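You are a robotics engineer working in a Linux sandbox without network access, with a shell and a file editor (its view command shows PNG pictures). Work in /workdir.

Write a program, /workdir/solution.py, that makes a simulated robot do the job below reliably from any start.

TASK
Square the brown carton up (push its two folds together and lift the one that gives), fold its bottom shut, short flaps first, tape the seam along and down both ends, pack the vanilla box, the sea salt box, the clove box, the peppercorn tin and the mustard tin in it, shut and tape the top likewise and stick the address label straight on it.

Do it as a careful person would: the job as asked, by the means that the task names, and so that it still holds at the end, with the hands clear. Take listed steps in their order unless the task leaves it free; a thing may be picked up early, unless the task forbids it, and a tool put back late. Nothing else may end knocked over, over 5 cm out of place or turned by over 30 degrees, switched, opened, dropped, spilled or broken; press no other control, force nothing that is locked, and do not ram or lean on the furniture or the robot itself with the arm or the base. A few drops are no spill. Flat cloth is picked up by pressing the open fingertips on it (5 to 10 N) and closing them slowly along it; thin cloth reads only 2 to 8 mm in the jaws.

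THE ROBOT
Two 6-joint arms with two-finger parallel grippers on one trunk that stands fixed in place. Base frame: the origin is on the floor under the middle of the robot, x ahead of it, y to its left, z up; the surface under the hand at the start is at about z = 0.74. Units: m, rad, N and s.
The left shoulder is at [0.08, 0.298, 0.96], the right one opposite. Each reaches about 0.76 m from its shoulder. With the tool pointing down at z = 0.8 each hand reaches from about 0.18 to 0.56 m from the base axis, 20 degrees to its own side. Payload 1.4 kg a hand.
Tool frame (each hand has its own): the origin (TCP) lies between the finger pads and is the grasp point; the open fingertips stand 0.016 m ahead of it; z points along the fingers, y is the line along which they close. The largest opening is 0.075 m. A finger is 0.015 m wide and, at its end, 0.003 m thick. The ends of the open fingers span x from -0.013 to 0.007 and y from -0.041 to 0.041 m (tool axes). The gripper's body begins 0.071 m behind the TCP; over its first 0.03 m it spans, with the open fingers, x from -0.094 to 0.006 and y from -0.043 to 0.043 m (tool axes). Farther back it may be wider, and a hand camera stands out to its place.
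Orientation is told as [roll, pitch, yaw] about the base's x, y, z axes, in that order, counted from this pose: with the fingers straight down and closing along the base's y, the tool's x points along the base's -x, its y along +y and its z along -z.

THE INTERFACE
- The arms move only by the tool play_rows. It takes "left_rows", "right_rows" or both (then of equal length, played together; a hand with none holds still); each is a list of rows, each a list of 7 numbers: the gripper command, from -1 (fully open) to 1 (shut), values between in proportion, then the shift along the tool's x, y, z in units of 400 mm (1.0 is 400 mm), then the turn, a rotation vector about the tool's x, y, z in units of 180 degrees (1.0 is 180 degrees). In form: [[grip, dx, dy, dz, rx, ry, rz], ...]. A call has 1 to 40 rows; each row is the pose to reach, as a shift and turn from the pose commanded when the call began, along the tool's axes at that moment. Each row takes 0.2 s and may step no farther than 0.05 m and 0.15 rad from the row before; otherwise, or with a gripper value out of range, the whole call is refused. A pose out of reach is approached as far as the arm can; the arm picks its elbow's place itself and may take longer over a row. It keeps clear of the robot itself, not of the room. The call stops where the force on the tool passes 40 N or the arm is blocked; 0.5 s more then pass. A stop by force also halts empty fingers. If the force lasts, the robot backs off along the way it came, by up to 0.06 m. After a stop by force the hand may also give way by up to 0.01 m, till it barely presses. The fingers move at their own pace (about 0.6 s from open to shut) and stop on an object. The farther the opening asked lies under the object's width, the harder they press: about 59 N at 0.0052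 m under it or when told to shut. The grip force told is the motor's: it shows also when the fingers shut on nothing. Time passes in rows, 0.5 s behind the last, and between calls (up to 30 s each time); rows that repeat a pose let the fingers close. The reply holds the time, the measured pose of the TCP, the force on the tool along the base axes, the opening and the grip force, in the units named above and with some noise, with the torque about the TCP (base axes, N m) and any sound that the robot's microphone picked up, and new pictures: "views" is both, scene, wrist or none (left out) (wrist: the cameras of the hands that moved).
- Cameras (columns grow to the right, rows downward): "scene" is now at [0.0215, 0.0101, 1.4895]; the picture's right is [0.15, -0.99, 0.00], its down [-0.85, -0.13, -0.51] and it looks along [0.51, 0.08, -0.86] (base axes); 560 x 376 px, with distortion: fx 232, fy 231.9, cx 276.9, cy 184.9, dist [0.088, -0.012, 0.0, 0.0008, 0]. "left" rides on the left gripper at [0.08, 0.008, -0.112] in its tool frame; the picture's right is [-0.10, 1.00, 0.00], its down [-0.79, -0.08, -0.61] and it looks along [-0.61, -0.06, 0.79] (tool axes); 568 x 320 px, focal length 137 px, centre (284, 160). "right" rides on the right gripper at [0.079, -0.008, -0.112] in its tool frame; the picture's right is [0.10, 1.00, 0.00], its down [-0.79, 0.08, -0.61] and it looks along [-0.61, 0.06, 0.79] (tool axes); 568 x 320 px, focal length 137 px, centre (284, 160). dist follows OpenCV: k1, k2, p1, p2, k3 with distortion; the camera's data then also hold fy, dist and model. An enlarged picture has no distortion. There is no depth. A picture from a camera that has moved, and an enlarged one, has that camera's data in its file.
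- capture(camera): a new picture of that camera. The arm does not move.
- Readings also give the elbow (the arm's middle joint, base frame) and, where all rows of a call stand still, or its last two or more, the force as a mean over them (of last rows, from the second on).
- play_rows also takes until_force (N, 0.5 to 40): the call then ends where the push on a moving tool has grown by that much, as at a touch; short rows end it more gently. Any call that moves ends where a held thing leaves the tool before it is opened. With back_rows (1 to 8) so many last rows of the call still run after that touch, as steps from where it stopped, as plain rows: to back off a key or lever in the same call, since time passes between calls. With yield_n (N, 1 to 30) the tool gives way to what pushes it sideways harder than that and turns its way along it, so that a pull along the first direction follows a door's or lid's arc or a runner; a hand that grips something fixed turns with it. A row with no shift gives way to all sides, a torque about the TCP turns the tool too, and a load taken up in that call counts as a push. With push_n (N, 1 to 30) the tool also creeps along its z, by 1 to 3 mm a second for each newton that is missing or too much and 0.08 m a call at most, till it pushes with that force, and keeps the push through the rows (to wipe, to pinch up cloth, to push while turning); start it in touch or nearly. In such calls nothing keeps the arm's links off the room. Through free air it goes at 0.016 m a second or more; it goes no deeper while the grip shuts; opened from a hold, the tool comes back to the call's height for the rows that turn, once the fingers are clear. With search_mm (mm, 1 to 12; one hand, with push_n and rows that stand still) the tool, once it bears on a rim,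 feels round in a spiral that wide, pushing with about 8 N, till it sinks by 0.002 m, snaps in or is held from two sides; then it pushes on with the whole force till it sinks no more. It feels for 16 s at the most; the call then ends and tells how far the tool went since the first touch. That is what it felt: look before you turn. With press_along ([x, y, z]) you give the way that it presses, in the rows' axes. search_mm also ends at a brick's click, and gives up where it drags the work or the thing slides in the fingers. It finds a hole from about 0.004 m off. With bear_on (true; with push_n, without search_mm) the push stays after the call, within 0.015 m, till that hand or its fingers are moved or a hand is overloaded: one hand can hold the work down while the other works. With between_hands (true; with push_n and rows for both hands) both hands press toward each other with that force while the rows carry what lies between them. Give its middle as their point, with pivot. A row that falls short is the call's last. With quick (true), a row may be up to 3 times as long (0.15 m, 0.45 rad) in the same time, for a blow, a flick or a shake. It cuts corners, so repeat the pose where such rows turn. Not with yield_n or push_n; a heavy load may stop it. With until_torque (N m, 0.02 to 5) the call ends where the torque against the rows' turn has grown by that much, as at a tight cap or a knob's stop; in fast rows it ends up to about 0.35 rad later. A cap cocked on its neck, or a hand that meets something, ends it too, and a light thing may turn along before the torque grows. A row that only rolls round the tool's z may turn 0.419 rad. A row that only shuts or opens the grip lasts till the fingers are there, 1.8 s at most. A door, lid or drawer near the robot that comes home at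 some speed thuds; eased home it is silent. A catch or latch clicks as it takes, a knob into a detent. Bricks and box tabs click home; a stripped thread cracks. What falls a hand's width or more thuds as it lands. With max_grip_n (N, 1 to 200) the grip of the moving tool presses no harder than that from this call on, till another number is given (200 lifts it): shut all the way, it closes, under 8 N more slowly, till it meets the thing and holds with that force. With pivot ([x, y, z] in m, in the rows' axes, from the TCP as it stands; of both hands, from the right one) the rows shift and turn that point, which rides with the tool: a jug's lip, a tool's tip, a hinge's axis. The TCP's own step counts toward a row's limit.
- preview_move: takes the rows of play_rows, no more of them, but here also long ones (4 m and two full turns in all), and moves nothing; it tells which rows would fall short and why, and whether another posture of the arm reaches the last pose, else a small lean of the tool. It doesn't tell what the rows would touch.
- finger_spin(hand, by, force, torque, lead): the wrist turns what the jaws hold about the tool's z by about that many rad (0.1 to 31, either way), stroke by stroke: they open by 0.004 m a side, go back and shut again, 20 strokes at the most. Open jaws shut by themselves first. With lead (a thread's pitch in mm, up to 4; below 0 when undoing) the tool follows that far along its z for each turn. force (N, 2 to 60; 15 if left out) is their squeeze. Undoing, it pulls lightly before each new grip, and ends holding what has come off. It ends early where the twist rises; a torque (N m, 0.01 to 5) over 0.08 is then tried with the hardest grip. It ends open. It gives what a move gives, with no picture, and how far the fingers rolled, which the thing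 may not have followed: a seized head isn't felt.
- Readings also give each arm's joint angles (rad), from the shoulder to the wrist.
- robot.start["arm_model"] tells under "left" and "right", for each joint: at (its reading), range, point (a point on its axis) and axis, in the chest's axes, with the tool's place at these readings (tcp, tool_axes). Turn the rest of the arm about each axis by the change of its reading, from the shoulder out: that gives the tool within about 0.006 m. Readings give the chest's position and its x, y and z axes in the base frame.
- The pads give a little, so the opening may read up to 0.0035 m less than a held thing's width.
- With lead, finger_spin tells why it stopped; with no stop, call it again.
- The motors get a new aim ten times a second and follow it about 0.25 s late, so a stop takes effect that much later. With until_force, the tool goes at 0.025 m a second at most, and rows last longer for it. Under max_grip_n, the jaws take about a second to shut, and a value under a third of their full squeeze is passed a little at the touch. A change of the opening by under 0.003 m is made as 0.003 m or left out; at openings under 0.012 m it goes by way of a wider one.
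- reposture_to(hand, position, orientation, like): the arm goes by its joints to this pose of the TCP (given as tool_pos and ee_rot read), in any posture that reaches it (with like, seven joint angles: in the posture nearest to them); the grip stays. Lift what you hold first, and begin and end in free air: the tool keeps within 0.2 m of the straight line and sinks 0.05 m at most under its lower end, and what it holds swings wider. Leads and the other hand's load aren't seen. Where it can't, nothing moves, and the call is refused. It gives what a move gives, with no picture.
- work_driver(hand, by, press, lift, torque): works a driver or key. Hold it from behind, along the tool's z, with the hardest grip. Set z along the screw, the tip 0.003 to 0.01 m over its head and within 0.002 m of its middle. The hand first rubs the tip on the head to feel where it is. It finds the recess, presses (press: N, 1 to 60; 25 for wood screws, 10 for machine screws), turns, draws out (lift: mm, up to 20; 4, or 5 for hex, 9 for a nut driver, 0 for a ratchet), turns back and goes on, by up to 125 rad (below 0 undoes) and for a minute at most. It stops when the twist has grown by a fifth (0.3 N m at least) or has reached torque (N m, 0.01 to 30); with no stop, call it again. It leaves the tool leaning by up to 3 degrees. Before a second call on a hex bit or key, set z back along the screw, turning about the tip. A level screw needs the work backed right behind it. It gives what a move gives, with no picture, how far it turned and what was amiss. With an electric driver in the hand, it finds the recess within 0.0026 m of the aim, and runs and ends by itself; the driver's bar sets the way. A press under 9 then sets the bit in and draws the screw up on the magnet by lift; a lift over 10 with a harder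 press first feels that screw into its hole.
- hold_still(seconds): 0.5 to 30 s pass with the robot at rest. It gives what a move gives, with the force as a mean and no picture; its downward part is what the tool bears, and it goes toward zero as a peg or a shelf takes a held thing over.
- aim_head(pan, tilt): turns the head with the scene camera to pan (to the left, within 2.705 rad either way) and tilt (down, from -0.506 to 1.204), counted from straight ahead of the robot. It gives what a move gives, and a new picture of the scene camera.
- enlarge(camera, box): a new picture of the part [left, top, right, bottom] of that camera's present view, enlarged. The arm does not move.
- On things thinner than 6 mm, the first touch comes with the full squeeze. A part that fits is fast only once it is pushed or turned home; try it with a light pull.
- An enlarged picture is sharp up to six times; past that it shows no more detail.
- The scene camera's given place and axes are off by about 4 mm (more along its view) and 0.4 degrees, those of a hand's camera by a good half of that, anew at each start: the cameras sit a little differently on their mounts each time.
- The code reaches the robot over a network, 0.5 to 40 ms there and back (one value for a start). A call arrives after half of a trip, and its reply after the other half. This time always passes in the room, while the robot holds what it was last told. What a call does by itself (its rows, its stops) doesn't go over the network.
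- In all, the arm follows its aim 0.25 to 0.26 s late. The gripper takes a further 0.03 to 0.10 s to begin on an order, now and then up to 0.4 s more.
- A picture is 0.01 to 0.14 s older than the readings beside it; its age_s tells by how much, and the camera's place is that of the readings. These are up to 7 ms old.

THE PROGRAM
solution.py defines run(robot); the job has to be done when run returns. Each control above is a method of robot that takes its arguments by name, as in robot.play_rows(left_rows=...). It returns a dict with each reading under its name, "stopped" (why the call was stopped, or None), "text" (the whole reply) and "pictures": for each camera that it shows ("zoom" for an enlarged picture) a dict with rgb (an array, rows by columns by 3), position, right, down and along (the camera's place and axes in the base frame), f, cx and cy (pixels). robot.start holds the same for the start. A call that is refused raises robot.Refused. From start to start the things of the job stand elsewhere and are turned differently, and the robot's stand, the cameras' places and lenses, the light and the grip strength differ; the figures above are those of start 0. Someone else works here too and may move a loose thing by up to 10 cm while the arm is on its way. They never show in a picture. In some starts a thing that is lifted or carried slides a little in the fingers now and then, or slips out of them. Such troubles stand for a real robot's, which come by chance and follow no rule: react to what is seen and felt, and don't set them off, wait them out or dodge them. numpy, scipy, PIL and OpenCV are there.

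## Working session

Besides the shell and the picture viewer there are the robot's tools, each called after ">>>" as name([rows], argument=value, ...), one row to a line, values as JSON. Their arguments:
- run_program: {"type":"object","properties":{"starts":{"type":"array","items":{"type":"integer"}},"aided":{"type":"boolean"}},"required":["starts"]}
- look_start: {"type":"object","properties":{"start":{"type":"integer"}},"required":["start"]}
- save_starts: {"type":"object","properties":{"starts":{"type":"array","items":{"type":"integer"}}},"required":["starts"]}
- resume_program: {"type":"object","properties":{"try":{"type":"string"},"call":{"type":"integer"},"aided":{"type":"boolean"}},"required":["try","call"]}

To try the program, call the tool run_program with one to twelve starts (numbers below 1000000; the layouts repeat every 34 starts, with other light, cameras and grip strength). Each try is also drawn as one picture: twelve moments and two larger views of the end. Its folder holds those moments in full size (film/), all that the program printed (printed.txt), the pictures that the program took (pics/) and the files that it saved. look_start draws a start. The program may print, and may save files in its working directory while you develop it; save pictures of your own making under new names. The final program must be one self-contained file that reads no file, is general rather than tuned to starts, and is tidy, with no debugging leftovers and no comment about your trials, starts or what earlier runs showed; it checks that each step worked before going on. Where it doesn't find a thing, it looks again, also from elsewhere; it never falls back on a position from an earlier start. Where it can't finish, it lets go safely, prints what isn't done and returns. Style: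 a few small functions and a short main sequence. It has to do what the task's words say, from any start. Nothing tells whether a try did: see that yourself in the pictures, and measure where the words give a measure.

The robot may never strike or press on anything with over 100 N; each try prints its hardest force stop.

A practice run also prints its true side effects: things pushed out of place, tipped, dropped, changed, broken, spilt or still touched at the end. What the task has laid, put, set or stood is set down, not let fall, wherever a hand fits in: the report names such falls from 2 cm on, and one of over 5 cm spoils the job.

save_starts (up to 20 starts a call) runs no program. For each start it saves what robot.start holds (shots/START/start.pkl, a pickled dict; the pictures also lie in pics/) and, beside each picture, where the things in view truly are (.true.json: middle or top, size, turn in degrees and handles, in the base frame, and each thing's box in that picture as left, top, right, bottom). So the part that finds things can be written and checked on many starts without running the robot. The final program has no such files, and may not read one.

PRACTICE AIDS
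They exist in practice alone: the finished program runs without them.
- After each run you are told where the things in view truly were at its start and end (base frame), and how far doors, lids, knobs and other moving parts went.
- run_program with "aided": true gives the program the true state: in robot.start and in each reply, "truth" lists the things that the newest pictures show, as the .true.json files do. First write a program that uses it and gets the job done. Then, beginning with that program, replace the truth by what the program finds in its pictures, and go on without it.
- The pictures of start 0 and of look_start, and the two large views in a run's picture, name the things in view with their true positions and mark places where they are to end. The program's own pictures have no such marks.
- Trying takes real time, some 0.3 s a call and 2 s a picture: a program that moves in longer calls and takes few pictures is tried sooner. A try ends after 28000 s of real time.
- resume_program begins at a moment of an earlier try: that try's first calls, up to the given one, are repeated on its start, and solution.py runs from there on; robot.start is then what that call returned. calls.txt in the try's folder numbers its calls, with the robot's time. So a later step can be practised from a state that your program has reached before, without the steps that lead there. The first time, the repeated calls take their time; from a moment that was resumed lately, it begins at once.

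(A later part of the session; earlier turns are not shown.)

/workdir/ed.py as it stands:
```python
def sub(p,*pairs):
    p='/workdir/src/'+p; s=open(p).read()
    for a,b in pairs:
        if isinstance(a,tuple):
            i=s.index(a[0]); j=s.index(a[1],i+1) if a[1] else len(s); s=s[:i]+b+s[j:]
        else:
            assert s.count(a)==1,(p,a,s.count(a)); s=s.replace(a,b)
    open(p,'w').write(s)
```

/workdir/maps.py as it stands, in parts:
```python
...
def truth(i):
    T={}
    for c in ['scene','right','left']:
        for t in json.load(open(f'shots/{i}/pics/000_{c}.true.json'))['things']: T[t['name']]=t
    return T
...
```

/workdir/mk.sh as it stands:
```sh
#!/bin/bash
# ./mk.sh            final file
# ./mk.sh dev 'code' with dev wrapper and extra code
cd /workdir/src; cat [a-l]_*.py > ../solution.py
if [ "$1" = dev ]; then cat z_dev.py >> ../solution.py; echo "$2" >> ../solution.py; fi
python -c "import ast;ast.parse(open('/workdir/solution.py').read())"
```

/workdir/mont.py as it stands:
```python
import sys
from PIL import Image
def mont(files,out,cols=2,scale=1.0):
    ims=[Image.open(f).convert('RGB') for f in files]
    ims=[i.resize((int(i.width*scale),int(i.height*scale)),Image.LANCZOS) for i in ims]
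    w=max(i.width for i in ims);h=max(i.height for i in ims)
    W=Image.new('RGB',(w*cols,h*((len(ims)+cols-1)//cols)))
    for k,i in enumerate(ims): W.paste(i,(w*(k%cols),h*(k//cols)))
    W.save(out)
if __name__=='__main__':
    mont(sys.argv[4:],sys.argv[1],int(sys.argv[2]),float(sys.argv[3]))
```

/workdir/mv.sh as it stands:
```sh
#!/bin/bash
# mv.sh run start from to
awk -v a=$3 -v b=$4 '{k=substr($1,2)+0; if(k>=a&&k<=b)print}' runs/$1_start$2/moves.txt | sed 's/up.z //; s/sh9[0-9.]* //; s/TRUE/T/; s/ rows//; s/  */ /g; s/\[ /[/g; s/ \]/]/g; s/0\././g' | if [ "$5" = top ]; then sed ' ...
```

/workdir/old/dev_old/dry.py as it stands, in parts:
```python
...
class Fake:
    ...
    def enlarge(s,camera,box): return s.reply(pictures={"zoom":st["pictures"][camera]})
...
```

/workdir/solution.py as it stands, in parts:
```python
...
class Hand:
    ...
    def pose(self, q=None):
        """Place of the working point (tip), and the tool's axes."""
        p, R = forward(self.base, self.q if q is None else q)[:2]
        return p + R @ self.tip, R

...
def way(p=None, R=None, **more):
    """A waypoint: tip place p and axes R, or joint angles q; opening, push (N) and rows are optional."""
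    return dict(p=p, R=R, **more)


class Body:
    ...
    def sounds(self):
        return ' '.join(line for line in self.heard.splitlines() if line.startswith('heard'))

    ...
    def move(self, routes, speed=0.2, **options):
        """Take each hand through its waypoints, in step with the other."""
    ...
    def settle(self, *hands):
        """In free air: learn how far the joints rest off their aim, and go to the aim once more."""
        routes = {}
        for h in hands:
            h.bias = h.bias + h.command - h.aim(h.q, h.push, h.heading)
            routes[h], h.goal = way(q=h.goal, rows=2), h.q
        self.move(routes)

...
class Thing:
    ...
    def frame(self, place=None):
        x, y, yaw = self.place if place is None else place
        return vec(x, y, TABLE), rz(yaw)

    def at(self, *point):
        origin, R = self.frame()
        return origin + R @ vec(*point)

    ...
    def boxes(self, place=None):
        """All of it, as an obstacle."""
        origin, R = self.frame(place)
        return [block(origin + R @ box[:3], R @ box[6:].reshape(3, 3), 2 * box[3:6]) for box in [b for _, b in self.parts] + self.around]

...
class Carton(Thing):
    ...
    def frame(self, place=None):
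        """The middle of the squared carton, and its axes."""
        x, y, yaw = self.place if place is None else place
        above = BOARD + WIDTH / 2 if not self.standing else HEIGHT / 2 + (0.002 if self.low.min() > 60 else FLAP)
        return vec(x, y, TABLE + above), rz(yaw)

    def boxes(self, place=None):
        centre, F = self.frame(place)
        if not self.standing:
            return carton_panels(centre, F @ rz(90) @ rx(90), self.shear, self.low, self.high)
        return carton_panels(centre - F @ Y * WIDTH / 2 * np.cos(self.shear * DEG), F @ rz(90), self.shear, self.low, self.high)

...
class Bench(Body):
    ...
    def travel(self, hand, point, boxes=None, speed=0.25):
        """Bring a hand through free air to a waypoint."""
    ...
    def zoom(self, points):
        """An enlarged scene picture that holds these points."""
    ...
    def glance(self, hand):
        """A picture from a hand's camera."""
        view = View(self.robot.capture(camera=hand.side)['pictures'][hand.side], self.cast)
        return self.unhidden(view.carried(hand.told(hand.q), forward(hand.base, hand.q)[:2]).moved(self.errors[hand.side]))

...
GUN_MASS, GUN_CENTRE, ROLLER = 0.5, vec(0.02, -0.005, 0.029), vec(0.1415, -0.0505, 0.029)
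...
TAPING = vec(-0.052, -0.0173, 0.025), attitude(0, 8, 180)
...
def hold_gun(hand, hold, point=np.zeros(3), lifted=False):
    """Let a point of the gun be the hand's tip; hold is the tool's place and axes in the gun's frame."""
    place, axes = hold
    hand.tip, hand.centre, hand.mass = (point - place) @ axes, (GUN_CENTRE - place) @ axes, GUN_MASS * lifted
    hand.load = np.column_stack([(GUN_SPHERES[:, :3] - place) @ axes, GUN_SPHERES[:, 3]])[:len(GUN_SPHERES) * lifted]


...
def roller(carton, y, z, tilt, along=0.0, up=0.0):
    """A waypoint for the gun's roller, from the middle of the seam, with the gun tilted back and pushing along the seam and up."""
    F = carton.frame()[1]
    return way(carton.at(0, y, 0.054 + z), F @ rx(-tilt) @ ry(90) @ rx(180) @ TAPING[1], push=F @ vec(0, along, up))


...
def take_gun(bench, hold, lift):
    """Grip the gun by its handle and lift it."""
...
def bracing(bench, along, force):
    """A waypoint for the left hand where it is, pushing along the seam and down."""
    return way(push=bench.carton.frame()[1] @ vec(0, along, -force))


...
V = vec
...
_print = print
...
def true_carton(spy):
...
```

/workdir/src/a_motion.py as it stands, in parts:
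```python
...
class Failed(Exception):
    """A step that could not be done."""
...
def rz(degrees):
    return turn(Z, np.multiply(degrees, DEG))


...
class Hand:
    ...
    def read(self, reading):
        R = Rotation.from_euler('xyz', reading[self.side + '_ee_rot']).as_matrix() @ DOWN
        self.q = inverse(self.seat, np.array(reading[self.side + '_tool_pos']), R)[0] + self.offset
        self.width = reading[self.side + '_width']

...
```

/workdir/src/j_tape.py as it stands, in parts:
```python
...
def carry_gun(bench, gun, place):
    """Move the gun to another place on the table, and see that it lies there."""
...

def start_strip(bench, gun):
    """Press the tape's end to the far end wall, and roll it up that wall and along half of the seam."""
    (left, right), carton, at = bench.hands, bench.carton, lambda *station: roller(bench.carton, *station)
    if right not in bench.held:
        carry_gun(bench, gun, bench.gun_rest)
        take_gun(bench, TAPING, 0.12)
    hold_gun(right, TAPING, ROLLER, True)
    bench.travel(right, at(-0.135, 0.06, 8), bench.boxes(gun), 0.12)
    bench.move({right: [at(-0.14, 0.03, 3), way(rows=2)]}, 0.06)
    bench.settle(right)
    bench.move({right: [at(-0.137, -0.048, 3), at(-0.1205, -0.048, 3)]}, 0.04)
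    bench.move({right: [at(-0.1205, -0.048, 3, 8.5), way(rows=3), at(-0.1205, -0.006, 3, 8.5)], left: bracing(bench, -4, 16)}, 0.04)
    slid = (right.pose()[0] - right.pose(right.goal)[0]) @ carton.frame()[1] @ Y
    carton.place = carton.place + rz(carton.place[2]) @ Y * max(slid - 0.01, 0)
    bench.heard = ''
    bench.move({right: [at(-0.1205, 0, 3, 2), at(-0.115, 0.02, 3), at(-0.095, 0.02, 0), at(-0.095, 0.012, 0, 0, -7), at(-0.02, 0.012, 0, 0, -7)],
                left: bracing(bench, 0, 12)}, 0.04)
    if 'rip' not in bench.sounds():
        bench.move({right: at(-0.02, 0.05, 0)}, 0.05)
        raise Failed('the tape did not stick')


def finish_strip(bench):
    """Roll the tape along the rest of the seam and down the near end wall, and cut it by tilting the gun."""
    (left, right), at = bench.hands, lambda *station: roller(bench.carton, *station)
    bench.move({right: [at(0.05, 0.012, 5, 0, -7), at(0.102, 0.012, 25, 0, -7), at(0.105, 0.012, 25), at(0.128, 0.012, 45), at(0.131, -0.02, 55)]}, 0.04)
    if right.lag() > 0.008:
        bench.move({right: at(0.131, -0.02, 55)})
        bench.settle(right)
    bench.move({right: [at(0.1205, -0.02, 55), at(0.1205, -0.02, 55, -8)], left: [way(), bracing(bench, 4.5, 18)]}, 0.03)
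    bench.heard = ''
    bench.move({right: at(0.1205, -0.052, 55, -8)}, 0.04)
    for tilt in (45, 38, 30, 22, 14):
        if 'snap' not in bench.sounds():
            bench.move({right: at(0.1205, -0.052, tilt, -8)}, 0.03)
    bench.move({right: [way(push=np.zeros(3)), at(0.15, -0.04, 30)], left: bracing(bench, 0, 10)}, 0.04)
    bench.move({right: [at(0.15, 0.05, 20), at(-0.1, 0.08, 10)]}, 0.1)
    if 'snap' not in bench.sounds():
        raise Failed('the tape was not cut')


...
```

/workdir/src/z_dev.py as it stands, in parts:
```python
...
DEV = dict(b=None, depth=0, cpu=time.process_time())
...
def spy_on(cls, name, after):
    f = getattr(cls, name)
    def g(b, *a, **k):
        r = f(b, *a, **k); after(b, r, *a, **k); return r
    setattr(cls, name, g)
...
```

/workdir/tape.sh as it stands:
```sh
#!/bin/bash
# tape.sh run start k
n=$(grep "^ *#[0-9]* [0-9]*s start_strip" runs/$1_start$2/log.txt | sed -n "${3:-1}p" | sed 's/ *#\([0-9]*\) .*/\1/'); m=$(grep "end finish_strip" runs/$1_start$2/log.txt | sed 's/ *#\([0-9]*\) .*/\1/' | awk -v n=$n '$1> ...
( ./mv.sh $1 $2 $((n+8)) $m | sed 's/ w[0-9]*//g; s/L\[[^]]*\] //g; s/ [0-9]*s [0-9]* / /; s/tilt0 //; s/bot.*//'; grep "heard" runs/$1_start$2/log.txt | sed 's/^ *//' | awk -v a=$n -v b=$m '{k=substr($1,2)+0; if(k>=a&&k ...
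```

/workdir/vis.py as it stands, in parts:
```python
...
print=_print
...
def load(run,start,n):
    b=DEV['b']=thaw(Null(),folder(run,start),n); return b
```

```bash
cd /workdir; sed -n 266,274p runs/058_start87/log.txt | cut -c1-200; python - <<'E'
import re
for l in open('/workdir/runs/058_start87/replies.txt'):
    if l.startswith('#463 ') or l.startswith('#464 '): print([p for p in l.split(' | ') if 'heard' in p or 'stop' in p])
E
python - <<'E'
from vis import *
b=load(58,87,451); print(b.robot.truth['red tape gun']); print([k for k in b.robot.truth])
E
cat > x1.py <<'E'

def shot(b, tag, cams=('scene',)):
    for cam in cams:
        if cam == 'scene':
            v = b.zoom(np.array([b.carton.at(x, y, z) for x in (-.09, .09) for y in (-.16, .1) for z in (0, .12)]))
            cv2.imwrite('x_%s_scene.png' % tag, (np.clip(v.rgb, 0, 1) * 255).astype('u1')[..., ::-1])
        else:
            r = b.robot.enlarge(camera=cam, box=[170, 20, 400, 150]); cv2.imwrite('x_%s_%s.png' % (tag, cam), np.asarray(r['pictures']['zoom']['rgb'])[..., ::-1])
def where(b, tag):
    c = b.carton; F = c.frame()[1]; o = c.at(0, 0, .054); t = b.robot.truth['red tape gun']; p, R = b.right.pose(); G = R @ TAPING[1].T
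    true = np.array(t['centre']) + G @ (ROLLER - V(0, 0, .029)); tc = true_carton(b.robot)
    _print(tag, 'meas', ((p - o) @ F * 1e3).round(), 'true', ((true - tc[0] - .054 * Z) @ F * 1e3).round(), 'flaps', tc[4].round(), b.sounds()[6:60]); b.heard = ''
def exp(b):
    (left, right), carton, at = b.hands, b.carton, lambda *s: roller(b.carton, *s)
    take_gun(b, TAPING, 0.12)
    hold_gun(right, TAPING, ROLLER, True)
    b.travel(right, at(-0.135, 0.06, 8), b.boxes(b.gun), 0.12)
    b.move({right: [at(-0.14, 0.03, 3), way(rows=2)]}, 0.06); b.settle(right)
    b.glance(right); shot(b, 'a'); where(b, 'over')
    b.move({right: [at(-0.137, -0.048, 3), at(-0.1205, -0.048, 3)]}, 0.04); where(b, 'wall')
    b.move({right: [at(-0.1205, -0.048, 3, 8.5), way(rows=3)], left: bracing(b, -4, 16)}, 0.04); where(b, 'press')
    for z in (-.035, -.02, -.006):
        b.move({right: at(-0.1205, z, 3, 8.5)}, 0.04); where(b, 'up')
    b.move({right: at(-0.1205, 0, 3, 2), left: bracing(b, 0, 12)}, 0.04); where(b, 'ease')
    for s in [(-0.115, 0.02, 3), (-0.095, 0.02, 0), (-0.095, 0.012, 0, 0, -7), (-0.075, 0.012, 0, 0, -7), (-0.055, 0.012, 0, 0, -7)]:
        b.move({right: at(*s)}, 0.04); where(b, str(s))
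    shot(b, 'b', ('left', 'scene'))
    b.move({right: at(-0.055, 0.012, 0, 0, -10)}, 0.04); where(b, '10N')
    b.move({right: at(-0.035, 0.012, 0, 0, -10)}, 0.04); where(b, '10N')
    shot(b, 'c', ('left', 'scene'))
RESUME = lambda robot: ('058_start87', 451, exp)
E
./mk.sh dev "$(cat x1.py)"; grep -c . solution.py; grep -n "^451\|#451" runs/058_start87/calls.txt | head -3 | cut -c1-150
```

```text
  #451 1143s start_strip tape gun
   #451 1143s carry_gun tape gun [ 0.46 -0.46 50.  ]
    #451 1143s end carry_gun TRUE[ 0.472 -0.007  0.792] y57.3 up+z tilt0 sh92.5 bot 90,90,?,? top 90,90,90,90
   #451 1143s take_gun . 0.12
    #454 1149s sight True tape(6,-2,0) met0.84
    #457 1155s end take_gun TRUE[ 0.472 -0.007  0.792] y57.4 up+z tilt0 sh92.5 bot 90,90,?,? top 90,90,90,?
   #463 1172s heard: rip, snap, rip
   #465 1178s heard: snap
   #465 1178s FAILED start_strip the tape did not stick
['heard: rip, snap, rip\n']
[]
{'name': 'red tape gun', 'centre': [0.455, -0.458, 0.769], 'size': [0.307, 0.125, 0.058], 'yaw': 49.0, 'tilt': 0, 'foot_top_z': [0.74, 0.798], 'handles': [[0.408, -0.54, 0.769]]}
['vanilla box', 'brown carton inside', 'sea salt box', 'clove box', 'peppercorn tin', 'mustard tin', 'address label', 'brown carton back bottom flap', 'brown carton back wall', 'brown carton back top flap', 'brown carton front bottom flap', 'brown carton left bottom flap', 'brown carton left wall', 'brown carton left top flap', 'label feeder', 'red tape gun', 'brown carton front top flap', 'carton leaflet', 'brown carton', 'brown carton right top flap', 'brown carton right wall', 'brown carton right bottom flap']
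1863
451:451 1143.1 s play_rows
```

>>> resume_program(try="058_start87", call=451, aided=true)

```text
start 87: the program ran to its end; ended at 1182 s after 29 calls; force stops 0; side effects: pc carton back top is still touched; pc carton front top is still touched; pc gun is still touched; picture: runs/059_start87/film.png
truly, at the start (base frame, m): vanilla box middle [0.329, 0.383, 0.753], turned 1.0 degrees; brown carton inside top [0.359, 0.127, 0.818], turned -116.0 degrees; sea salt box middle [0.498, 0.452, 0.76], turned 133.0 degrees; clove box middle [0.579, 0.183, 0.758], turned -32.0 degrees; peppercorn tin middle [0.378, 0.483, 0.76], turned 178.0 degrees; mustard tin middle [0.459, 0.316, 0.76], turned -108.0 degrees; address label middle [0.475, -0.269, 0.815], turned -84.0 degrees; brown carton back bottom flap middle [0.254, 0.012, 0.751], turned to 0.0 degrees (shut 90.0, open 0.0); brown carton back wall middle [0.333, -0.028, 0.751], turned to 178.0 degrees (shut 90.0, open 0.0); brown carton back top flap middle [0.413, -0.067, 0.751], turned to 0.0 degrees (shut 90.0, open 0.0); brown carton front bottom flap middle [0.32, 0.146, 0.742], turned to 0.0 degrees (shut 90.0, open 0.0); brown carton left bottom flap middle [0.336, 0.171, 0.748], turned to 0.0 degrees (shut 90.0, open 0.0); brown carton left wall middle [0.413, 0.134, 0.748], turned to 2.0 degrees (shut 90.0, open 0.0); brown carton left top flap middle [0.489, 0.097, 0.748], turned to 0.0 degrees (shut 90.0, open 0.0); label feeder middle [0.501, -0.266, 0.777], turned -84.0 degrees
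truly, at the end (base frame, m): brown carton middle [0.513, 0.058, 0.792], turned -33.0 degrees; vanilla box middle [0.463, 0.048, 0.76], turned -36.0 degrees; brown carton inside top [0.472, -0.007, 0.748], turned -33.0 degrees; sea salt box middle [0.413, 0.002, 0.767], turned 147.0 degrees; clove box middle [0.548, -0.017, 0.765], turned 148.0 degrees; peppercorn tin middle [0.509, -0.073, 0.767], turned 45.0 degrees; mustard tin middle [0.469, -0.026, 0.763], turned 141.0 degrees; address label middle [0.475, -0.269, 0.815], turned -84.0 degrees; brown carton left top flap middle [0.417, 0.03, 0.839], turned to 90.0 degrees (shut 90.0, open 0.0); brown carton left wall middle [0.384, 0.049, 0.792], turned to 87.5 degrees (shut 90.0, open 0.0); brown carton front top flap middle [0.493, 0.026, 0.843], turned to 90.3 degrees (shut 90.0, open 0.0); red tape gun middle [0.557, -0.055, 1.001], turned 23.0 degrees; brown carton back top flap middle [0.456, -0.042, 0.843], turned to 90.3 degrees (shut 90.0, open 0.0); brown carton left bottom flap middle [0.417, 0.03, 0.745], turned to 89.7 degrees (shut 90.0, open 0.0); brown carton back wall middle [0.436, -0.075, 0.792], turned to 92.5 degrees (shut 90.0, open 0.0); brown carton front bottom flap middle [0.493, 0.026, 0.742], turned to 90.0 degrees (shut 90.0, open 0.0)
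truly, parts that move: brown carton back bottom flap turns from 90 (shut) to 0 (open) degrees: 0 at the start, 0 to 90.4 on the way, 90 at the end; brown carton back wall turns from 90 (shut) to 0 (open) degrees: 178 at the start, 45 to 178 on the way, 92.5 at the end; brown carton back top flap turns from 90 (shut) to 0 (open) degrees: 0 at the start, -6.6 to 90.3 on the way, 90.3 at the end; brown carton front bottom flap turns from 90 (shut) to 0 (open) degrees: 0 at the start, 0 to 90.5 on the way, 90 at the end; brown carton left bottom flap turns from 90 (shut) to 0 (open) degrees: 0 at the start, 0 to 153.6 on the way, 89.7 at the end; brown carton left wall turns from 90 (shut) to 0 (open) degrees: 2 at the start, 2 to 135 on the way, 87.5 at the end; brown carton left top flap turns from 90 (shut) to 0 (open) degrees: 0 at the start, -52.8 to 132.1 on the way, 90 at the end; brown carton front top flap turns from 90 (shut) to 0 (open) degrees: 90 at the start, 90 to 90.3 on the way, 90.3 at the end
over meas [   1. -139.   32.] true [   5. -137.   27.] flaps [90. 90. 90. nan]  rip heard: snap, rip, snap
wall meas [   4. -123.  -50.] true [   6. -123.  -55.] flaps [90. 90. 90. nan] 
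press meas [   4. -112.  -51.] true [   5. -118.  -53.] flaps [90. 90. 90. nan] 
up meas [   3. -110.  -43.] true [   4. -117.  -47.] flaps [90. 90. 90. nan]  rip, snap, rip
up meas [   3. -110.  -27.] true [   4. -117.  -31.] flaps [90. 90. 90. nan] 
up meas [   2. -110.  -13.] true [   3. -116.  -17.] flaps [90. 90. 90. nan]  rip
ease meas [   3. -117.   -7.] true [   5. -120.  -12.] flaps [90. 90. 90. nan] 
(-0.115, 0.02, 3) meas [   4. -115.   15.] true [   7. -114.   10.] flaps [90. 90. 90. nan] 
(-0.095, 0.02, 0) meas [  5. -97.  20.] true [  7. -98.  14.] flaps [90. 90. 90. nan] 
(-0.095, 0.012, 0, 0, -7) meas [  4. -96.  14.] true [  7. -96.  11.] flaps [90. 90. 90. nan] 
(-0.075, 0.012, 0, 0, -7) meas [  6. -84.  14.] true [  8. -85.  11.] flaps [90. 90. 90. nan] 
(-0.055, 0.012, 0, 0, -7) meas [  6. -67.  14.] true [  8. -68.  11.] flaps [90. 90. 90. nan] 
10N meas [  5. -67.  13.] true [  8. -68.  11.] flaps [90. 90. 90. nan] 
10N meas [  6. -52.  13.] true [  9. -53.  11.] flaps [90. 90. 90. nan] 
#480 1182s END cpu 2 TRUE[ 0.472 -0.007  0.792] y57.4 up+z tilt0 sh92.5 bot 90,90,?,? top 90,90,90,?
```

```bash
cd /workdir; python mont.py pics/a.png 3 0.8 runs/059_start87/x_a_scene.png runs/059_start87/x_b_scene.png runs/059_start87/x_c_scene.png runs/059_start87/x_b_left.png runs/059_start87/x_c_left.png; python -c "
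from PIL import Image; print(Image.open('pics/a.png').size)"
```

```text
(1362, 600)
```

View /workdir/pics/a.png

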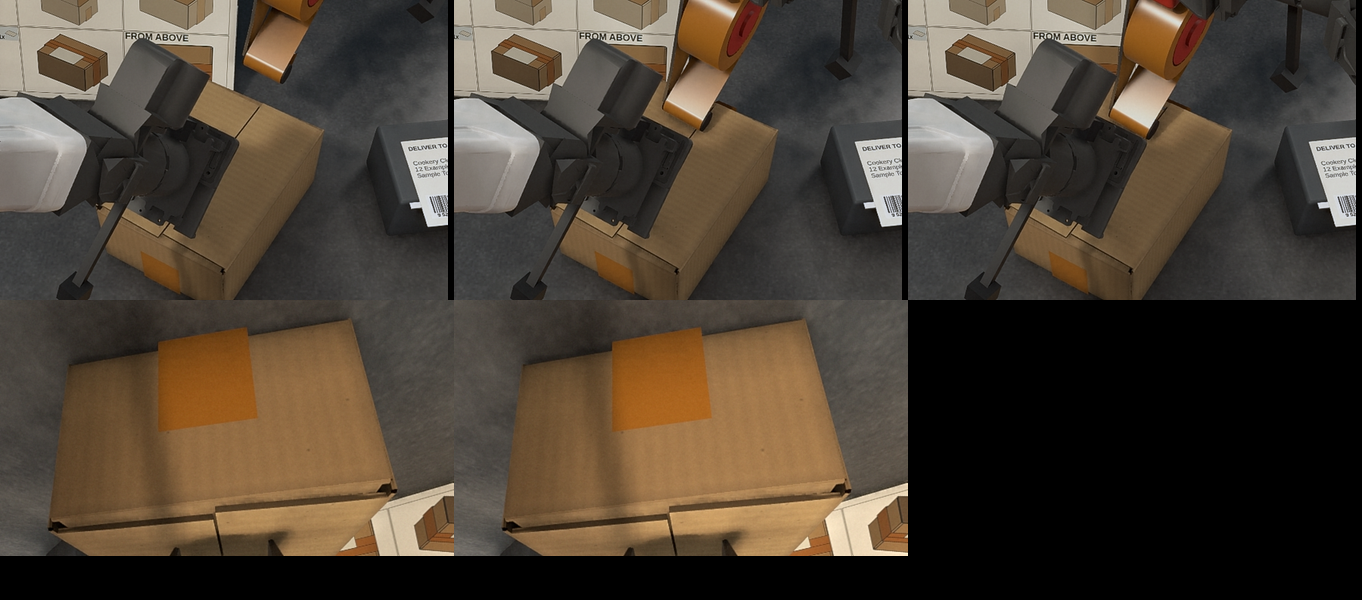

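```bash
cd /workdir
python - <<'E'
s=open('x1.py').read()
i=s.index('def exp(b)')
s=s[:i]+'''def exp(b):
    (left, right), carton, at = b.hands, b.carton, lambda *s: roller(b.carton, *s)
    take_gun(b, TAPING, 0.12)
    hold_gun(right, TAPING, ROLLER, True)
    b.travel(right, at(-0.135, 0.06, 8), b.boxes(b.gun), 0.12); b.glance(right)
    for k, (top, land) in enumerate([(-.006, -.104), (.002, -.095), (-.016, -.104), (.002, -.085), (.008, -.095)]):
        _print('--', top, land)
        b.move({right: [at(-0.14, 0.05, 3), at(-0.14, 0.03, 3), way(rows=2)]}, 0.06); b.settle(right)
        b.move({right: [at(-0.137, -0.048, 3), at(-0.1205, -0.048, 3)]}, 0.04); b.heard = ''
        b.move({right: [at(-0.1205, -0.048, 3, 8.5), way(rows=3), at(-0.1205, top, 3, 8.5)], left: bracing(b, -4, 16)}, 0.04); where(b, 'up')
        b.move({right: [at(-0.1205, top + .004, 3, 2), at(-0.115, 0.022, 3), at(land, 0.022, 0), at(land, 0.012, 0, 0, -7), way(rows=2)], left: bracing(b, 0, 12)}, 0.04); where(b, 'land')
        b.move({right: at(-0.04, 0.012, 0, 0, -7)}, 0.04); where(b, 'roll')
        if k < 2: shot(b, 'k%d' % k)
        b.move({right: [way(push=np.zeros(3)), at(-0.04, 0.13, 0)]}, 0.06); where(b, 'lift')
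RESUME = lambda robot: ('058_start87', 451, exp)
'''
open('x1.py','w').write(s)
E
./mk.sh dev "$(cat x1.py)"
```

```text
(no output)
```

>>> resume_program(try="058_start87", call=451, aided=true)

```text
start 87: the program ran to its end; ended at 1260 s after 46 calls; force stops 0; side effects: pc carton back top is still touched; pc carton front top is still touched; pc gun is still touched; picture: runs/060_start87/film.png
truly, at the start (base frame, m): vanilla box middle [0.329, 0.383, 0.753], turned 1.0 degrees; brown carton inside top [0.359, 0.127, 0.818], turned -116.0 degrees; sea salt box middle [0.498, 0.452, 0.76], turned 133.0 degrees; clove box middle [0.579, 0.183, 0.758], turned -32.0 degrees; peppercorn tin middle [0.378, 0.483, 0.76], turned 178.0 degrees; mustard tin middle [0.459, 0.316, 0.76], turned -108.0 degrees; address label middle [0.475, -0.269, 0.815], turned -84.0 degrees; brown carton back bottom flap middle [0.254, 0.012, 0.751], turned to 0.0 degrees (shut 90.0, open 0.0); brown carton back wall middle [0.333, -0.028, 0.751], turned to 178.0 degrees (shut 90.0, open 0.0); brown carton back top flap middle [0.413, -0.067, 0.751], turned to 0.0 degrees (shut 90.0, open 0.0); brown carton front bottom flap middle [0.32, 0.146, 0.742], turned to 0.0 degrees (shut 90.0, open 0.0); brown carton left bottom flap middle [0.336, 0.171, 0.748], turned to 0.0 degrees (shut 90.0, open 0.0); brown carton left wall middle [0.413, 0.134, 0.748], turned to 2.0 degrees (shut 90.0, open 0.0); brown carton left top flap middle [0.489, 0.097, 0.748], turned to 0.0 degrees (shut 90.0, open 0.0); label feeder middle [0.501, -0.266, 0.777], turned -84.0 degrees
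truly, at the end (base frame, m): brown carton middle [0.513, 0.058, 0.792], turned -33.0 degrees; clove box middle [0.548, -0.017, 0.765], turned 148.0 degrees; peppercorn tin middle [0.509, -0.073, 0.767], turned 45.0 degrees; address label middle [0.475, -0.269, 0.815], turned -84.0 degrees; brown carton left top flap middle [0.417, 0.03, 0.839], turned to 90.0 degrees (shut 90.0, open 0.0); brown carton left wall middle [0.384, 0.049, 0.792], turned to 87.5 degrees (shut 90.0, open 0.0); brown carton front top flap middle [0.493, 0.026, 0.843], turned to 90.3 degrees (shut 90.0, open 0.0); red tape gun middle [0.548, -0.053, 1.107], turned 30.0 degrees; brown carton back top flap middle [0.456, -0.043, 0.843], turned to 90.3 degrees (shut 90.0, open 0.0); brown carton back wall middle [0.436, -0.075, 0.792], turned to 92.5 degrees (shut 90.0, open 0.0); brown carton right top flap middle [0.531, -0.047, 0.839], turned to 90.0 degrees (shut 90.0, open 0.0); brown carton right wall middle [0.564, -0.066, 0.792], turned to 87.5 degrees (shut 90.0, open 0.0); label feeder middle [0.501, -0.266, 0.777], turned -84.0 degrees; carton leaflet middle [0.75, 0.169, 0.873], turned -94.0 degrees
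truly, parts that move: brown carton back bottom flap turns from 90 (shut) to 0 (open) degrees: 0 at the start, 0 to 0 on the way, 0 at the end; brown carton back wall turns from 90 (shut) to 0 (open) degrees: 178 at the start, 92.5 to 178 on the way, 92.5 at the end; brown carton back top flap turns from 90 (shut) to 0 (open) degrees: 0 at the start, 0 to 90.3 on the way, 90.3 at the end; brown carton front bottom flap turns from 90 (shut) to 0 (open) degrees: 0 at the start, 0 to 0 on the way, 0 at the end; brown carton left bottom flap turns from 90 (shut) to 0 (open) degrees: 0 at the start, 0 to 0 on the way, 0 at the end; brown carton left wall turns from 90 (shut) to 0 (open) degrees: 2 at the start, 2 to 87.5 on the way, 87.5 at the end; brown carton left top flap turns from 90 (shut) to 0 (open) degrees: 0 at the start, 0 to 90 on the way, 90 at the end; brown carton front top flap turns from 90 (shut) to 0 (open) degrees: 89.8 at the start, 89.8 to 90.3 on the way, 90.3 at the end
-- -0.006 -0.104
up meas [  -1. -109.  -19.] true [  -4. -117.  -17.] flaps [90. 90. 90. 90.]  rip, snap, rip
land meas [  0. -98.   7.] true [ -1. -97.  11.] flaps [90. 90. 90. 90.]  rip
roll meas [  3. -48.   8.] true [  1. -50.  11.] flaps [90. 90. 90. 90.]  rip, rip
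lift meas [  2. -37. 122.] true [  1. -37. 122.] flaps [90. 90. 90. 90.]  snap
-- 0.002 -0.095
up meas [  -1. -110.  -13.] true [  -4. -117.  -11.] flaps [90. 90. 90. 90.]  snap, rip
land meas [  1. -93.   8.] true [ -0. -94.  11.] flaps [90. 90. 90. 90.]  rip
roll meas [  2. -50.   9.] true [  1. -51.  11.] flaps [90. 90. 90. 90.]  rip
lift meas [  3. -38. 124.] true [  2. -38. 123.] flaps [90. 90. 90. 90.]  rip, snap
-- -0.016 -0.104
up meas [  -3. -109.  -28.] true [  -6. -117.  -32.] flaps [90. 90. 90. 90.]  rip, snap, rip
land meas [ -17. -120.  -26.] true [ -19. -123.  -30.] flaps [90. 90. 90. 90.]  rip
roll meas [ -24. -115.  -22.] true [ -27. -122.  -27.] flaps [90. 90. 90. 90.] 
lift meas [  2. -37. 125.] true [  3. -36. 119.] flaps [90. 90. 90. 90.]  rip, snap
-- 0.002 -0.085
up meas [  -1. -110.  -12.] true [  -3. -117.  -18.] flaps [90. 90. 90. 90.]  snap, rip
land meas [  7. -88.  14.] true [  5. -88.  11.] flaps [90. 90. 90. 90.]  rip
roll meas [  8. -54.  15.] true [  7. -56.  12.] flaps [90. 90. 90. 90.]  rip
lift meas [  2. -38. 125.] true [  1. -38. 119.] flaps [90. 90. 90. 90.]  snap
-- 0.008 -0.095
up meas [  -1. -109.   -7.] true [  -4. -117.  -13.] flaps [90. 90. 90. 90.]  rip, snap, rip
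land meas [   9. -100.   14.] true [   8. -100.   11.] flaps [90. 90. 90. 90.]  rip
roll meas [  9. -55.  15.] true [  8. -57.  11.] flaps [90. 90. 90. 90.]  rip
lift meas [  4. -38. 126.] true [  2. -38. 120.] flaps [90. 90. 90. 90.]  snap
#497 1260s END cpu 2 TRUE[ 0.471 -0.007  0.792] y57.4 up+z tilt0 sh92.5 bot ?,?,?,? top 90,90,90,90
```

```bash
cd /workdir; sed -i 's/enumerate(\[.*\]):/enumerate([(-.022, -.093), (-.016, -.093), (-.011, -.093), (.010, -.093), (.016, -.093), (-.022, -.093)]):/; s/if k < 2: shot/if k in (0, 3, 4): shot/' x1.py; sed -i "s/        b.move({right: \[at(-0.1205, top + .004, 3, 2), /        b.move({right: at(-0.1205, top + .004, 3, 2), left: bracing(b, 0, 12)}, 0.04); where(b, 'ease')\n        b.move({right: [/" x1.py; sed -i "s/'flaps', tc\[4\].round(), //" x1.py; ./mk.sh dev "$(cat x1.py)"
```

```text
(no output)
```

>>> resume_program(try="058_start87", call=451, aided=true)

```text
start 87: the program ran to its end; ended at 1283 s after 60 calls; force stops 0; side effects: pc carton back top is still touched; pc carton front top is still touched; pc gun is still touched; picture: runs/061_start87/film.png
truly, at the start (base frame, m): vanilla box middle [0.329, 0.383, 0.753], turned 1.0 degrees; brown carton inside top [0.359, 0.127, 0.818], turned -116.0 degrees; sea salt box middle [0.498, 0.452, 0.76], turned 133.0 degrees; clove box middle [0.579, 0.183, 0.758], turned -32.0 degrees; peppercorn tin middle [0.378, 0.483, 0.76], turned 178.0 degrees; mustard tin middle [0.459, 0.316, 0.76], turned -108.0 degrees; address label middle [0.475, -0.269, 0.815], turned -84.0 degrees; brown carton back bottom flap middle [0.254, 0.012, 0.751], turned to 0.0 degrees (shut 90.0, open 0.0); brown carton back wall middle [0.333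, -0.028, 0.751], turned to 178.0 degrees (shut 90.0, open 0.0); brown carton back top flap middle [0.413, -0.067, 0.751], turned to 0.0 degrees (shut 90.0, open 0.0); brown carton front bottom flap middle [0.32, 0.146, 0.742], turned to 0.0 degrees (shut 90.0, open 0.0); brown carton left bottom flap middle [0.336, 0.171, 0.748], turned to 0.0 degrees (shut 90.0, open 0.0); brown carton left wall middle [0.413, 0.134, 0.748], turned to 2.0 degrees (shut 90.0, open 0.0); brown carton left top flap middle [0.489, 0.097, 0.748], turned to 0.0 degrees (shut 90.0, open 0.0); label feeder middle [0.501, -0.266, 0.777], turned -84.0 degrees
truly, at the end (base frame, m): brown carton middle [0.513, 0.058, 0.792], turned -33.0 degrees; clove box middle [0.548, -0.017, 0.765], turned 148.0 degrees; peppercorn tin middle [0.51, -0.073, 0.767], turned 45.0 degrees; address label middle [0.475, -0.269, 0.815], turned -84.0 degrees; brown carton left top flap middle [0.417, 0.03, 0.839], turned to 90.0 degrees (shut 90.0, open 0.0); brown carton left wall middle [0.384, 0.049, 0.792], turned to 87.5 degrees (shut 90.0, open 0.0); red tape gun middle [0.551, -0.05, 1.11], turned 44.0 degrees; brown carton front top flap middle [0.493, 0.026, 0.843], turned to 90.3 degrees (shut 90.0, open 0.0); brown carton back top flap middle [0.456, -0.043, 0.843], turned to 90.3 degrees (shut 90.0, open 0.0); brown carton back wall middle [0.436, -0.075, 0.792], turned to 92.5 degrees (shut 90.0, open 0.0); brown carton right top flap middle [0.532, -0.047, 0.839], turned to 90.0 degrees (shut 90.0, open 0.0); brown carton right wall middle [0.565, -0.066, 0.792], turned to 87.5 degrees (shut 90.0, open 0.0); label feeder middle [0.501, -0.266, 0.777], turned -84.0 degrees; carton leaflet middle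 [0.75, 0.169, 0.873], turned -94.0 degrees
truly, parts that move: brown carton back bottom flap turns from 90 (shut) to 0 (open) degrees: 0 at the start, 0 to 0 on the way, 0 at the end; brown carton back wall turns from 90 (shut) to 0 (open) degrees: 178 at the start, 92.5 to 178 on the way, 92.5 at the end; brown carton back top flap turns from 90 (shut) to 0 (open) degrees: 0 at the start, 0 to 90.3 on the way, 90.3 at the end; brown carton front bottom flap turns from 90 (shut) to 0 (open) degrees: 0 at the start, 0 to 0 on the way, 0 at the end; brown carton left bottom flap turns from 90 (shut) to 0 (open) degrees: 0 at the start, 0 to 0 on the way, 0 at the end; brown carton left wall turns from 90 (shut) to 0 (open) degrees: 2 at the start, 2 to 87.5 on the way, 87.5 at the end; brown carton left top flap turns from 90 (shut) to 0 (open) degrees: 0 at the start, 0 to 90.1 on the way, 90 at the end; brown carton front top flap turns from 90 (shut) to 0 (open) degrees: 89.8 at the start, 89.8 to 90.3 on the way, 90.3 at the end
-- -0.022 -0.093
up meas [  -1. -110.  -35.] true [   1. -118.  -34.]  snap, rip
ease meas [  -0. -118.  -28.] true [   2. -121.  -28.] 
land meas [  3. -91.   8.] true [  7. -92.  11.]  rip
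roll meas [  4. -51.   9.] true [  7. -53.  12.] 
lift meas [  3. -39. 123.] true [  8. -40. 123.]  snap
-- -0.016 -0.093
up meas [  -3. -110.  -31.] true [  -2. -117.  -30.]  rip, snap, rip
ease meas [  -3. -118.  -26.] true [  -1. -121.  -27.] 
land meas [  3. -95.   9.] true [  6. -96.  11.]  rip
roll meas [  2. -53.   9.] true [  5. -54.  12.] 
lift meas [ -1. -40. 122.] true [  3. -40. 121.]  snap
-- -0.011 -0.093
up meas [  -3. -110.  -25.] true [  -1. -117.  -24.]  rip, snap, rip
ease meas [  -2. -118.  -20.] true [   0. -120.  -21.] 
land meas [  0. -93.   9.] true [  3. -94.  12.]  rip
roll meas [  3. -52.  10.] true [  5. -53.  11.] 
lift meas [  1. -39. 123.] true [  4. -40. 122.]  snap
-- 0.01 -0.093
up meas [ -3. -41.  12.] true [ -0. -42.  13.]  rip, snap, rip, rip, snap, rip
ease meas [  1. -83.  12.] true [  6. -80.  12.] 
land meas [  1. -89.   9.] true [  4. -89.  11.]  rip
roll meas [  4. -53.  10.] true [  7. -54.  12.] 
lift meas [  2. -39. 124.] true [  5. -38. 122.]  snap
-- 0.016 -0.093
up meas [ -7. -33.  13.] true [ -5. -33.  12.]  rip, snap, rip, rip
ease meas [ -4. -83.  14.] true [ -1. -81.  13.] 
land meas [  0. -91.  10.] true [  3. -91.  12.]  snap, rip
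roll meas [  4. -54.  10.] true [  6. -56.  11.]  rip
lift meas [  1. -40. 123.] true [  4. -40. 122.]  snap
-- -0.022 -0.093
up meas [  -3. -111.  -36.] true [  -2. -117.  -36.]  rip, snap, rip
ease meas [  -2. -118.  -32.] true [  -0. -121.  -34.] 
land meas [  4. -95.  10.] true [  6. -95.  11.]  rip
roll meas [  4. -53.  11.] true [  6. -54.  11.] 
lift meas [  3. -41. 124.] true [  6. -40. 122.]  snap
#511 1284s END cpu 2 TRUE[ 0.472 -0.007  0.792] y57.5 up+z tilt0 sh92.5 bot ?,?,?,? top 90,90,90,90
```

```bash
cd /workdir; python - <<'E'
import cv2,numpy as np
fs=['runs/059_start87/x_c_scene.png','runs/060_start87/x_k0_scene.png','runs/060_start87/x_k1_scene.png','runs/061_start87/x_k0_scene.png','runs/061_start87/x_k3_scene.png','runs/061_start87/x_k4_scene.png']
ims=[cv2.resize(cv2.imread(f)[60:230,230:420],None,fx=2.2,fy=2.2,interpolation=cv2.INTER_CUBIC) for f in fs]
cv2.imwrite('pics/a.png',np.vstack([np.hstack(ims[:3]),np.hstack(ims[3:])]))
E
ls runs/061_start87/film | head -20; ./tape.sh 058 90 3 | head -12
```

```text
00_1141s.png
01_1141s.png
02_1201s.png
03_1201s.png
04_1201s.png
05_1201s.png
06_1266s.png
07_1266s.png
08_1266s.png
09_1266s.png
10_1283s.png
11_1283s.png

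#495 e[-5 4 -5] R[.584 -.05 .91] e[0 4 4] F[0 0 13] F[5 2 -2] T[.464 .01 .792] y62.1 
#496 e[-5 4 -5] R[.589 -.055 .882] e[1 1 5] F[-1 0 13] F[-4 0 -5] T[.464 .01 .792] y62.1 
#497 e[-5 4 -5] R[.593 -.055 .883] e[5 1 6] F[0 0 12] F[-4 0 -5] T[.464 .01 .792] y62.1 
#498 e[-5 4 -5] R[.575 -.047 .798] e[4 0 0] F[0 1 13] F[5 1 -5] T[.464 .01 .792] y62.1 
#499 e[-4 4 -5] R[.565 -.041 .834] e[-6 6 -7] F[-4 4 17] F[8 -4 -7] T[.464 .01 .792] y62.1    << rip, rip 
#500 e[-4 5 -5] R[.495 -.003 .858] e[13 -2 0] F[0 0 13] F[5 0 4] T[.464 .01 .792] y62.1    << rip, rip, rip
#501 e[3 -2 3] R[.495 -.002 .858] e[13 -2 0] F[2 -1 -1] F[4 0 4] T[.464 .01 .792] y62.2    << rip  
#502 e[5 3 2] R[.494 -.002 .858] e[12 -2 0] F[0 1 2] F[4 0 3] T[.464 .01 .792] y62.1 
#503 e[-3 0 -2] R[.494 -.002 .858] e[12 -2 0] F[-1 -1 1] F[2 0 -1] T[.464 .01 .792] y62.1 
#504 e[-2 2 -5] R[.493 -.002 .858] e[11 -2 0] F[-2 -1 17] F[3 0 1] T[.464 .01 .792] y62.1 
#505 e[-2 1 -5] R[.345 .074 .829] e[-3 3 3] F[0 -1 14] F[0 -1 -2] T[.464 .01 .792] y62.1    << rip, rip, rip
```

View /workdir/pics/a.png

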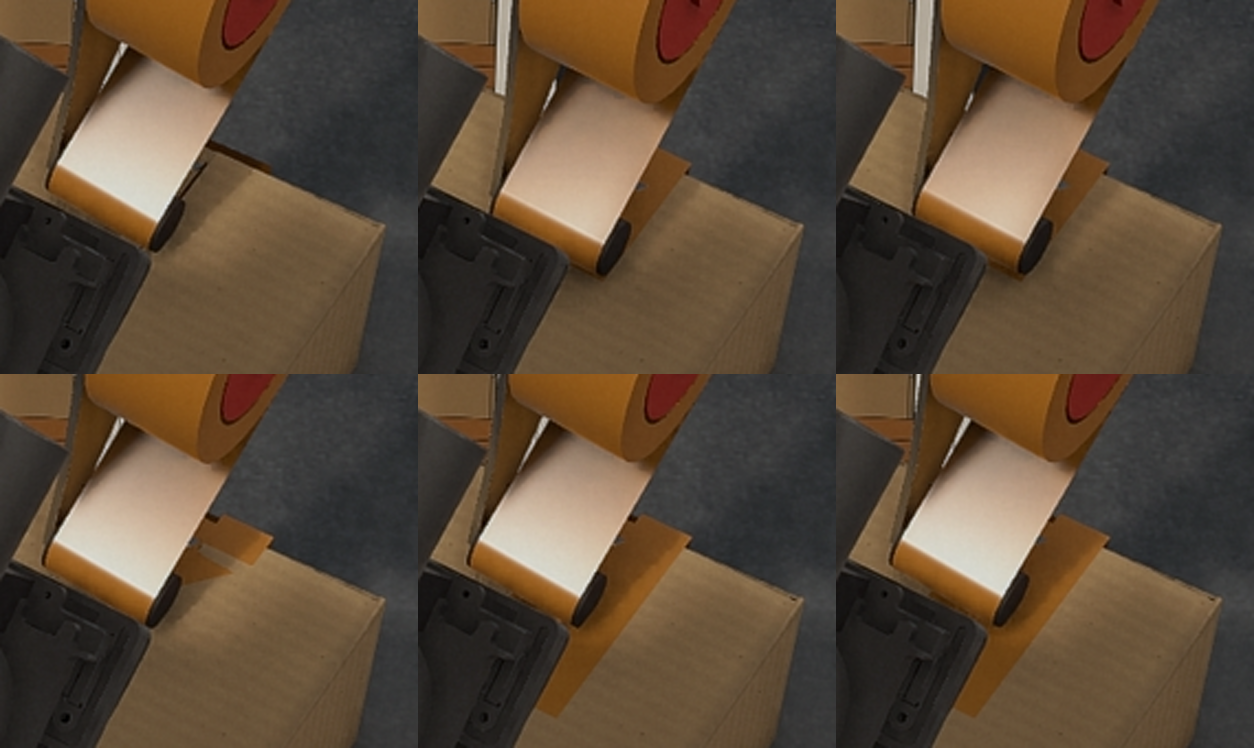

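```bash
cd /workdir
python - <<'E'
from ed import sub
sub('j_tape.py',(("def start_strip(bench, gun):","def finish_strip"),'''def round_edge(bench):
    """Press the tape's end to the far end wall, and roll it up that wall and, without leaving the card, over its edge."""
    (left, right), carton, at = bench.hands, bench.carton, lambda *station: roller(bench.carton, *station)
    along = lambda: (right.pose()[0] - carton.at(0, 0, 0)) @ carton.frame()[1] @ Y
    bench.move({right: [at(-0.137, -0.048, 3), at(-0.1205, -0.048, 3)]}, 0.04)
    bench.move({right: [at(-0.1205, -0.048, 3, 8.5), way(rows=3), at(-0.1205, -0.03, 3, 8.5), at(-0.1205, -0.012, 3, 5.5)], left: bracing(bench, -4, 16)}, 0.04)
    carton.place = carton.place + rz(carton.place[2]) @ Y * max(along() + 0.1125, 0)
    for z in np.arange(0, 0.045, 0.007):
        bench.move({right: at(-0.1205, z, 3, 5.5)}, 0.04)
        if along() > -0.103:
            return bench.move({right: [at(max(along(), -0.09), 0.012, 0, 0, -7), way(rows=2)], left: bracing(bench, 0, 12)}, 0.04)
    raise Failed('the roller did not get over the edge')


def start_strip(bench, gun):
    """Lay the tape up the far end wall and along half of the seam; the top also tells how far the gun has slid in the fingers."""
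    right, at = bench.right, lambda *station: roller(bench.carton, *station)
    if right not in bench.held:
        carry_gun(bench, gun, bench.gun_rest)
        take_gun(bench, TAPING, 0.12)
    hold_gun(right, TAPING, ROLLER, True)
    bench.travel(right, at(-0.135, 0.06, 8), bench.boxes(gun), 0.12)
    bench.move({right: [at(-0.14, 0.03, 3), way(rows=2)]}, 0.06)
    bench.settle(right)
    round_edge(bench)
    slid, bench.heard = (right.pose()[0] - right.pose(right.goal)[0])[2] + 0.002, ''
    right.tip = right.tip + slid * X @ TAPING[1]
    bench.move({right: at(-0.02, 0.012, 0, 0, -7)}, 0.04)
    if 'rip' not in bench.sounds():
        bench.move({right: at(-0.02, 0.06, 0)}, 0.05)
        raise Failed('the tape did not stick')


'''))
s=open('x1.py').read()
i=s.index('def exp(b)')
s=s[:i]+'''def exp(b):
    (left, right), carton, at = b.hands, b.carton, lambda *s: roller(b.carton, *s)
    take_gun(b, TAPING, 0.12); b.glance(right); place = carton.place
    spy_on(Bench, 'play', lambda b, r, *a, **k: DEV.get('on') and where(b, ''))
    for k, off in enumerate([.014, -.008, 0, .007]):
        _print('--', off); carton.place = place
        hold_gun(right, TAPING, ROLLER - off * X, True)
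        if not k: b.travel(right, at(-0.135, 0.06, 8), b.boxes(b.gun), 0.12)
        b.move({right: [at(-0.14, 0.05, 3), at(-0.14, 0.03, 3), way(rows=2)]}, 0.06); b.settle(right); b.heard = ''
        DEV['on'] = 1; round_edge(b); _print('slid', (right.pose()[0] - right.pose(right.goal)[0])[2] + 0.002, carton.place - place)
        b.move({right: at(-0.02, 0.012, 0, 0, -7)}, 0.04); DEV['on'] = 0
        if k < 1: shot(b, 'k%d' % k)
        b.move({right: [way(push=np.zeros(3)), at(-0.02, 0.14, 0)]}, 0.06)
RESUME = lambda robot: ('058_start87', 451, exp)
'''
s=s.replace("    _print(tag, 'meas'","    _print(tag, 'm'").replace(".round(), 'true'",".round().astype(int), 't'").replace("@ F * 1e3).round(), b.sounds","@ F * 1e3).round().astype(int), b.sounds")
s=s.replace("true = np.array(t['centre']) + G @ (ROLLER - V(0, 0, .029))","true = np.array(t['centre']) + G @ (ROLLER - V(0, 0, .029))")
open('x1.py','w').write(s)
E
./mk.sh dev "$(cat x1.py)"
```

```text
(no output)
```

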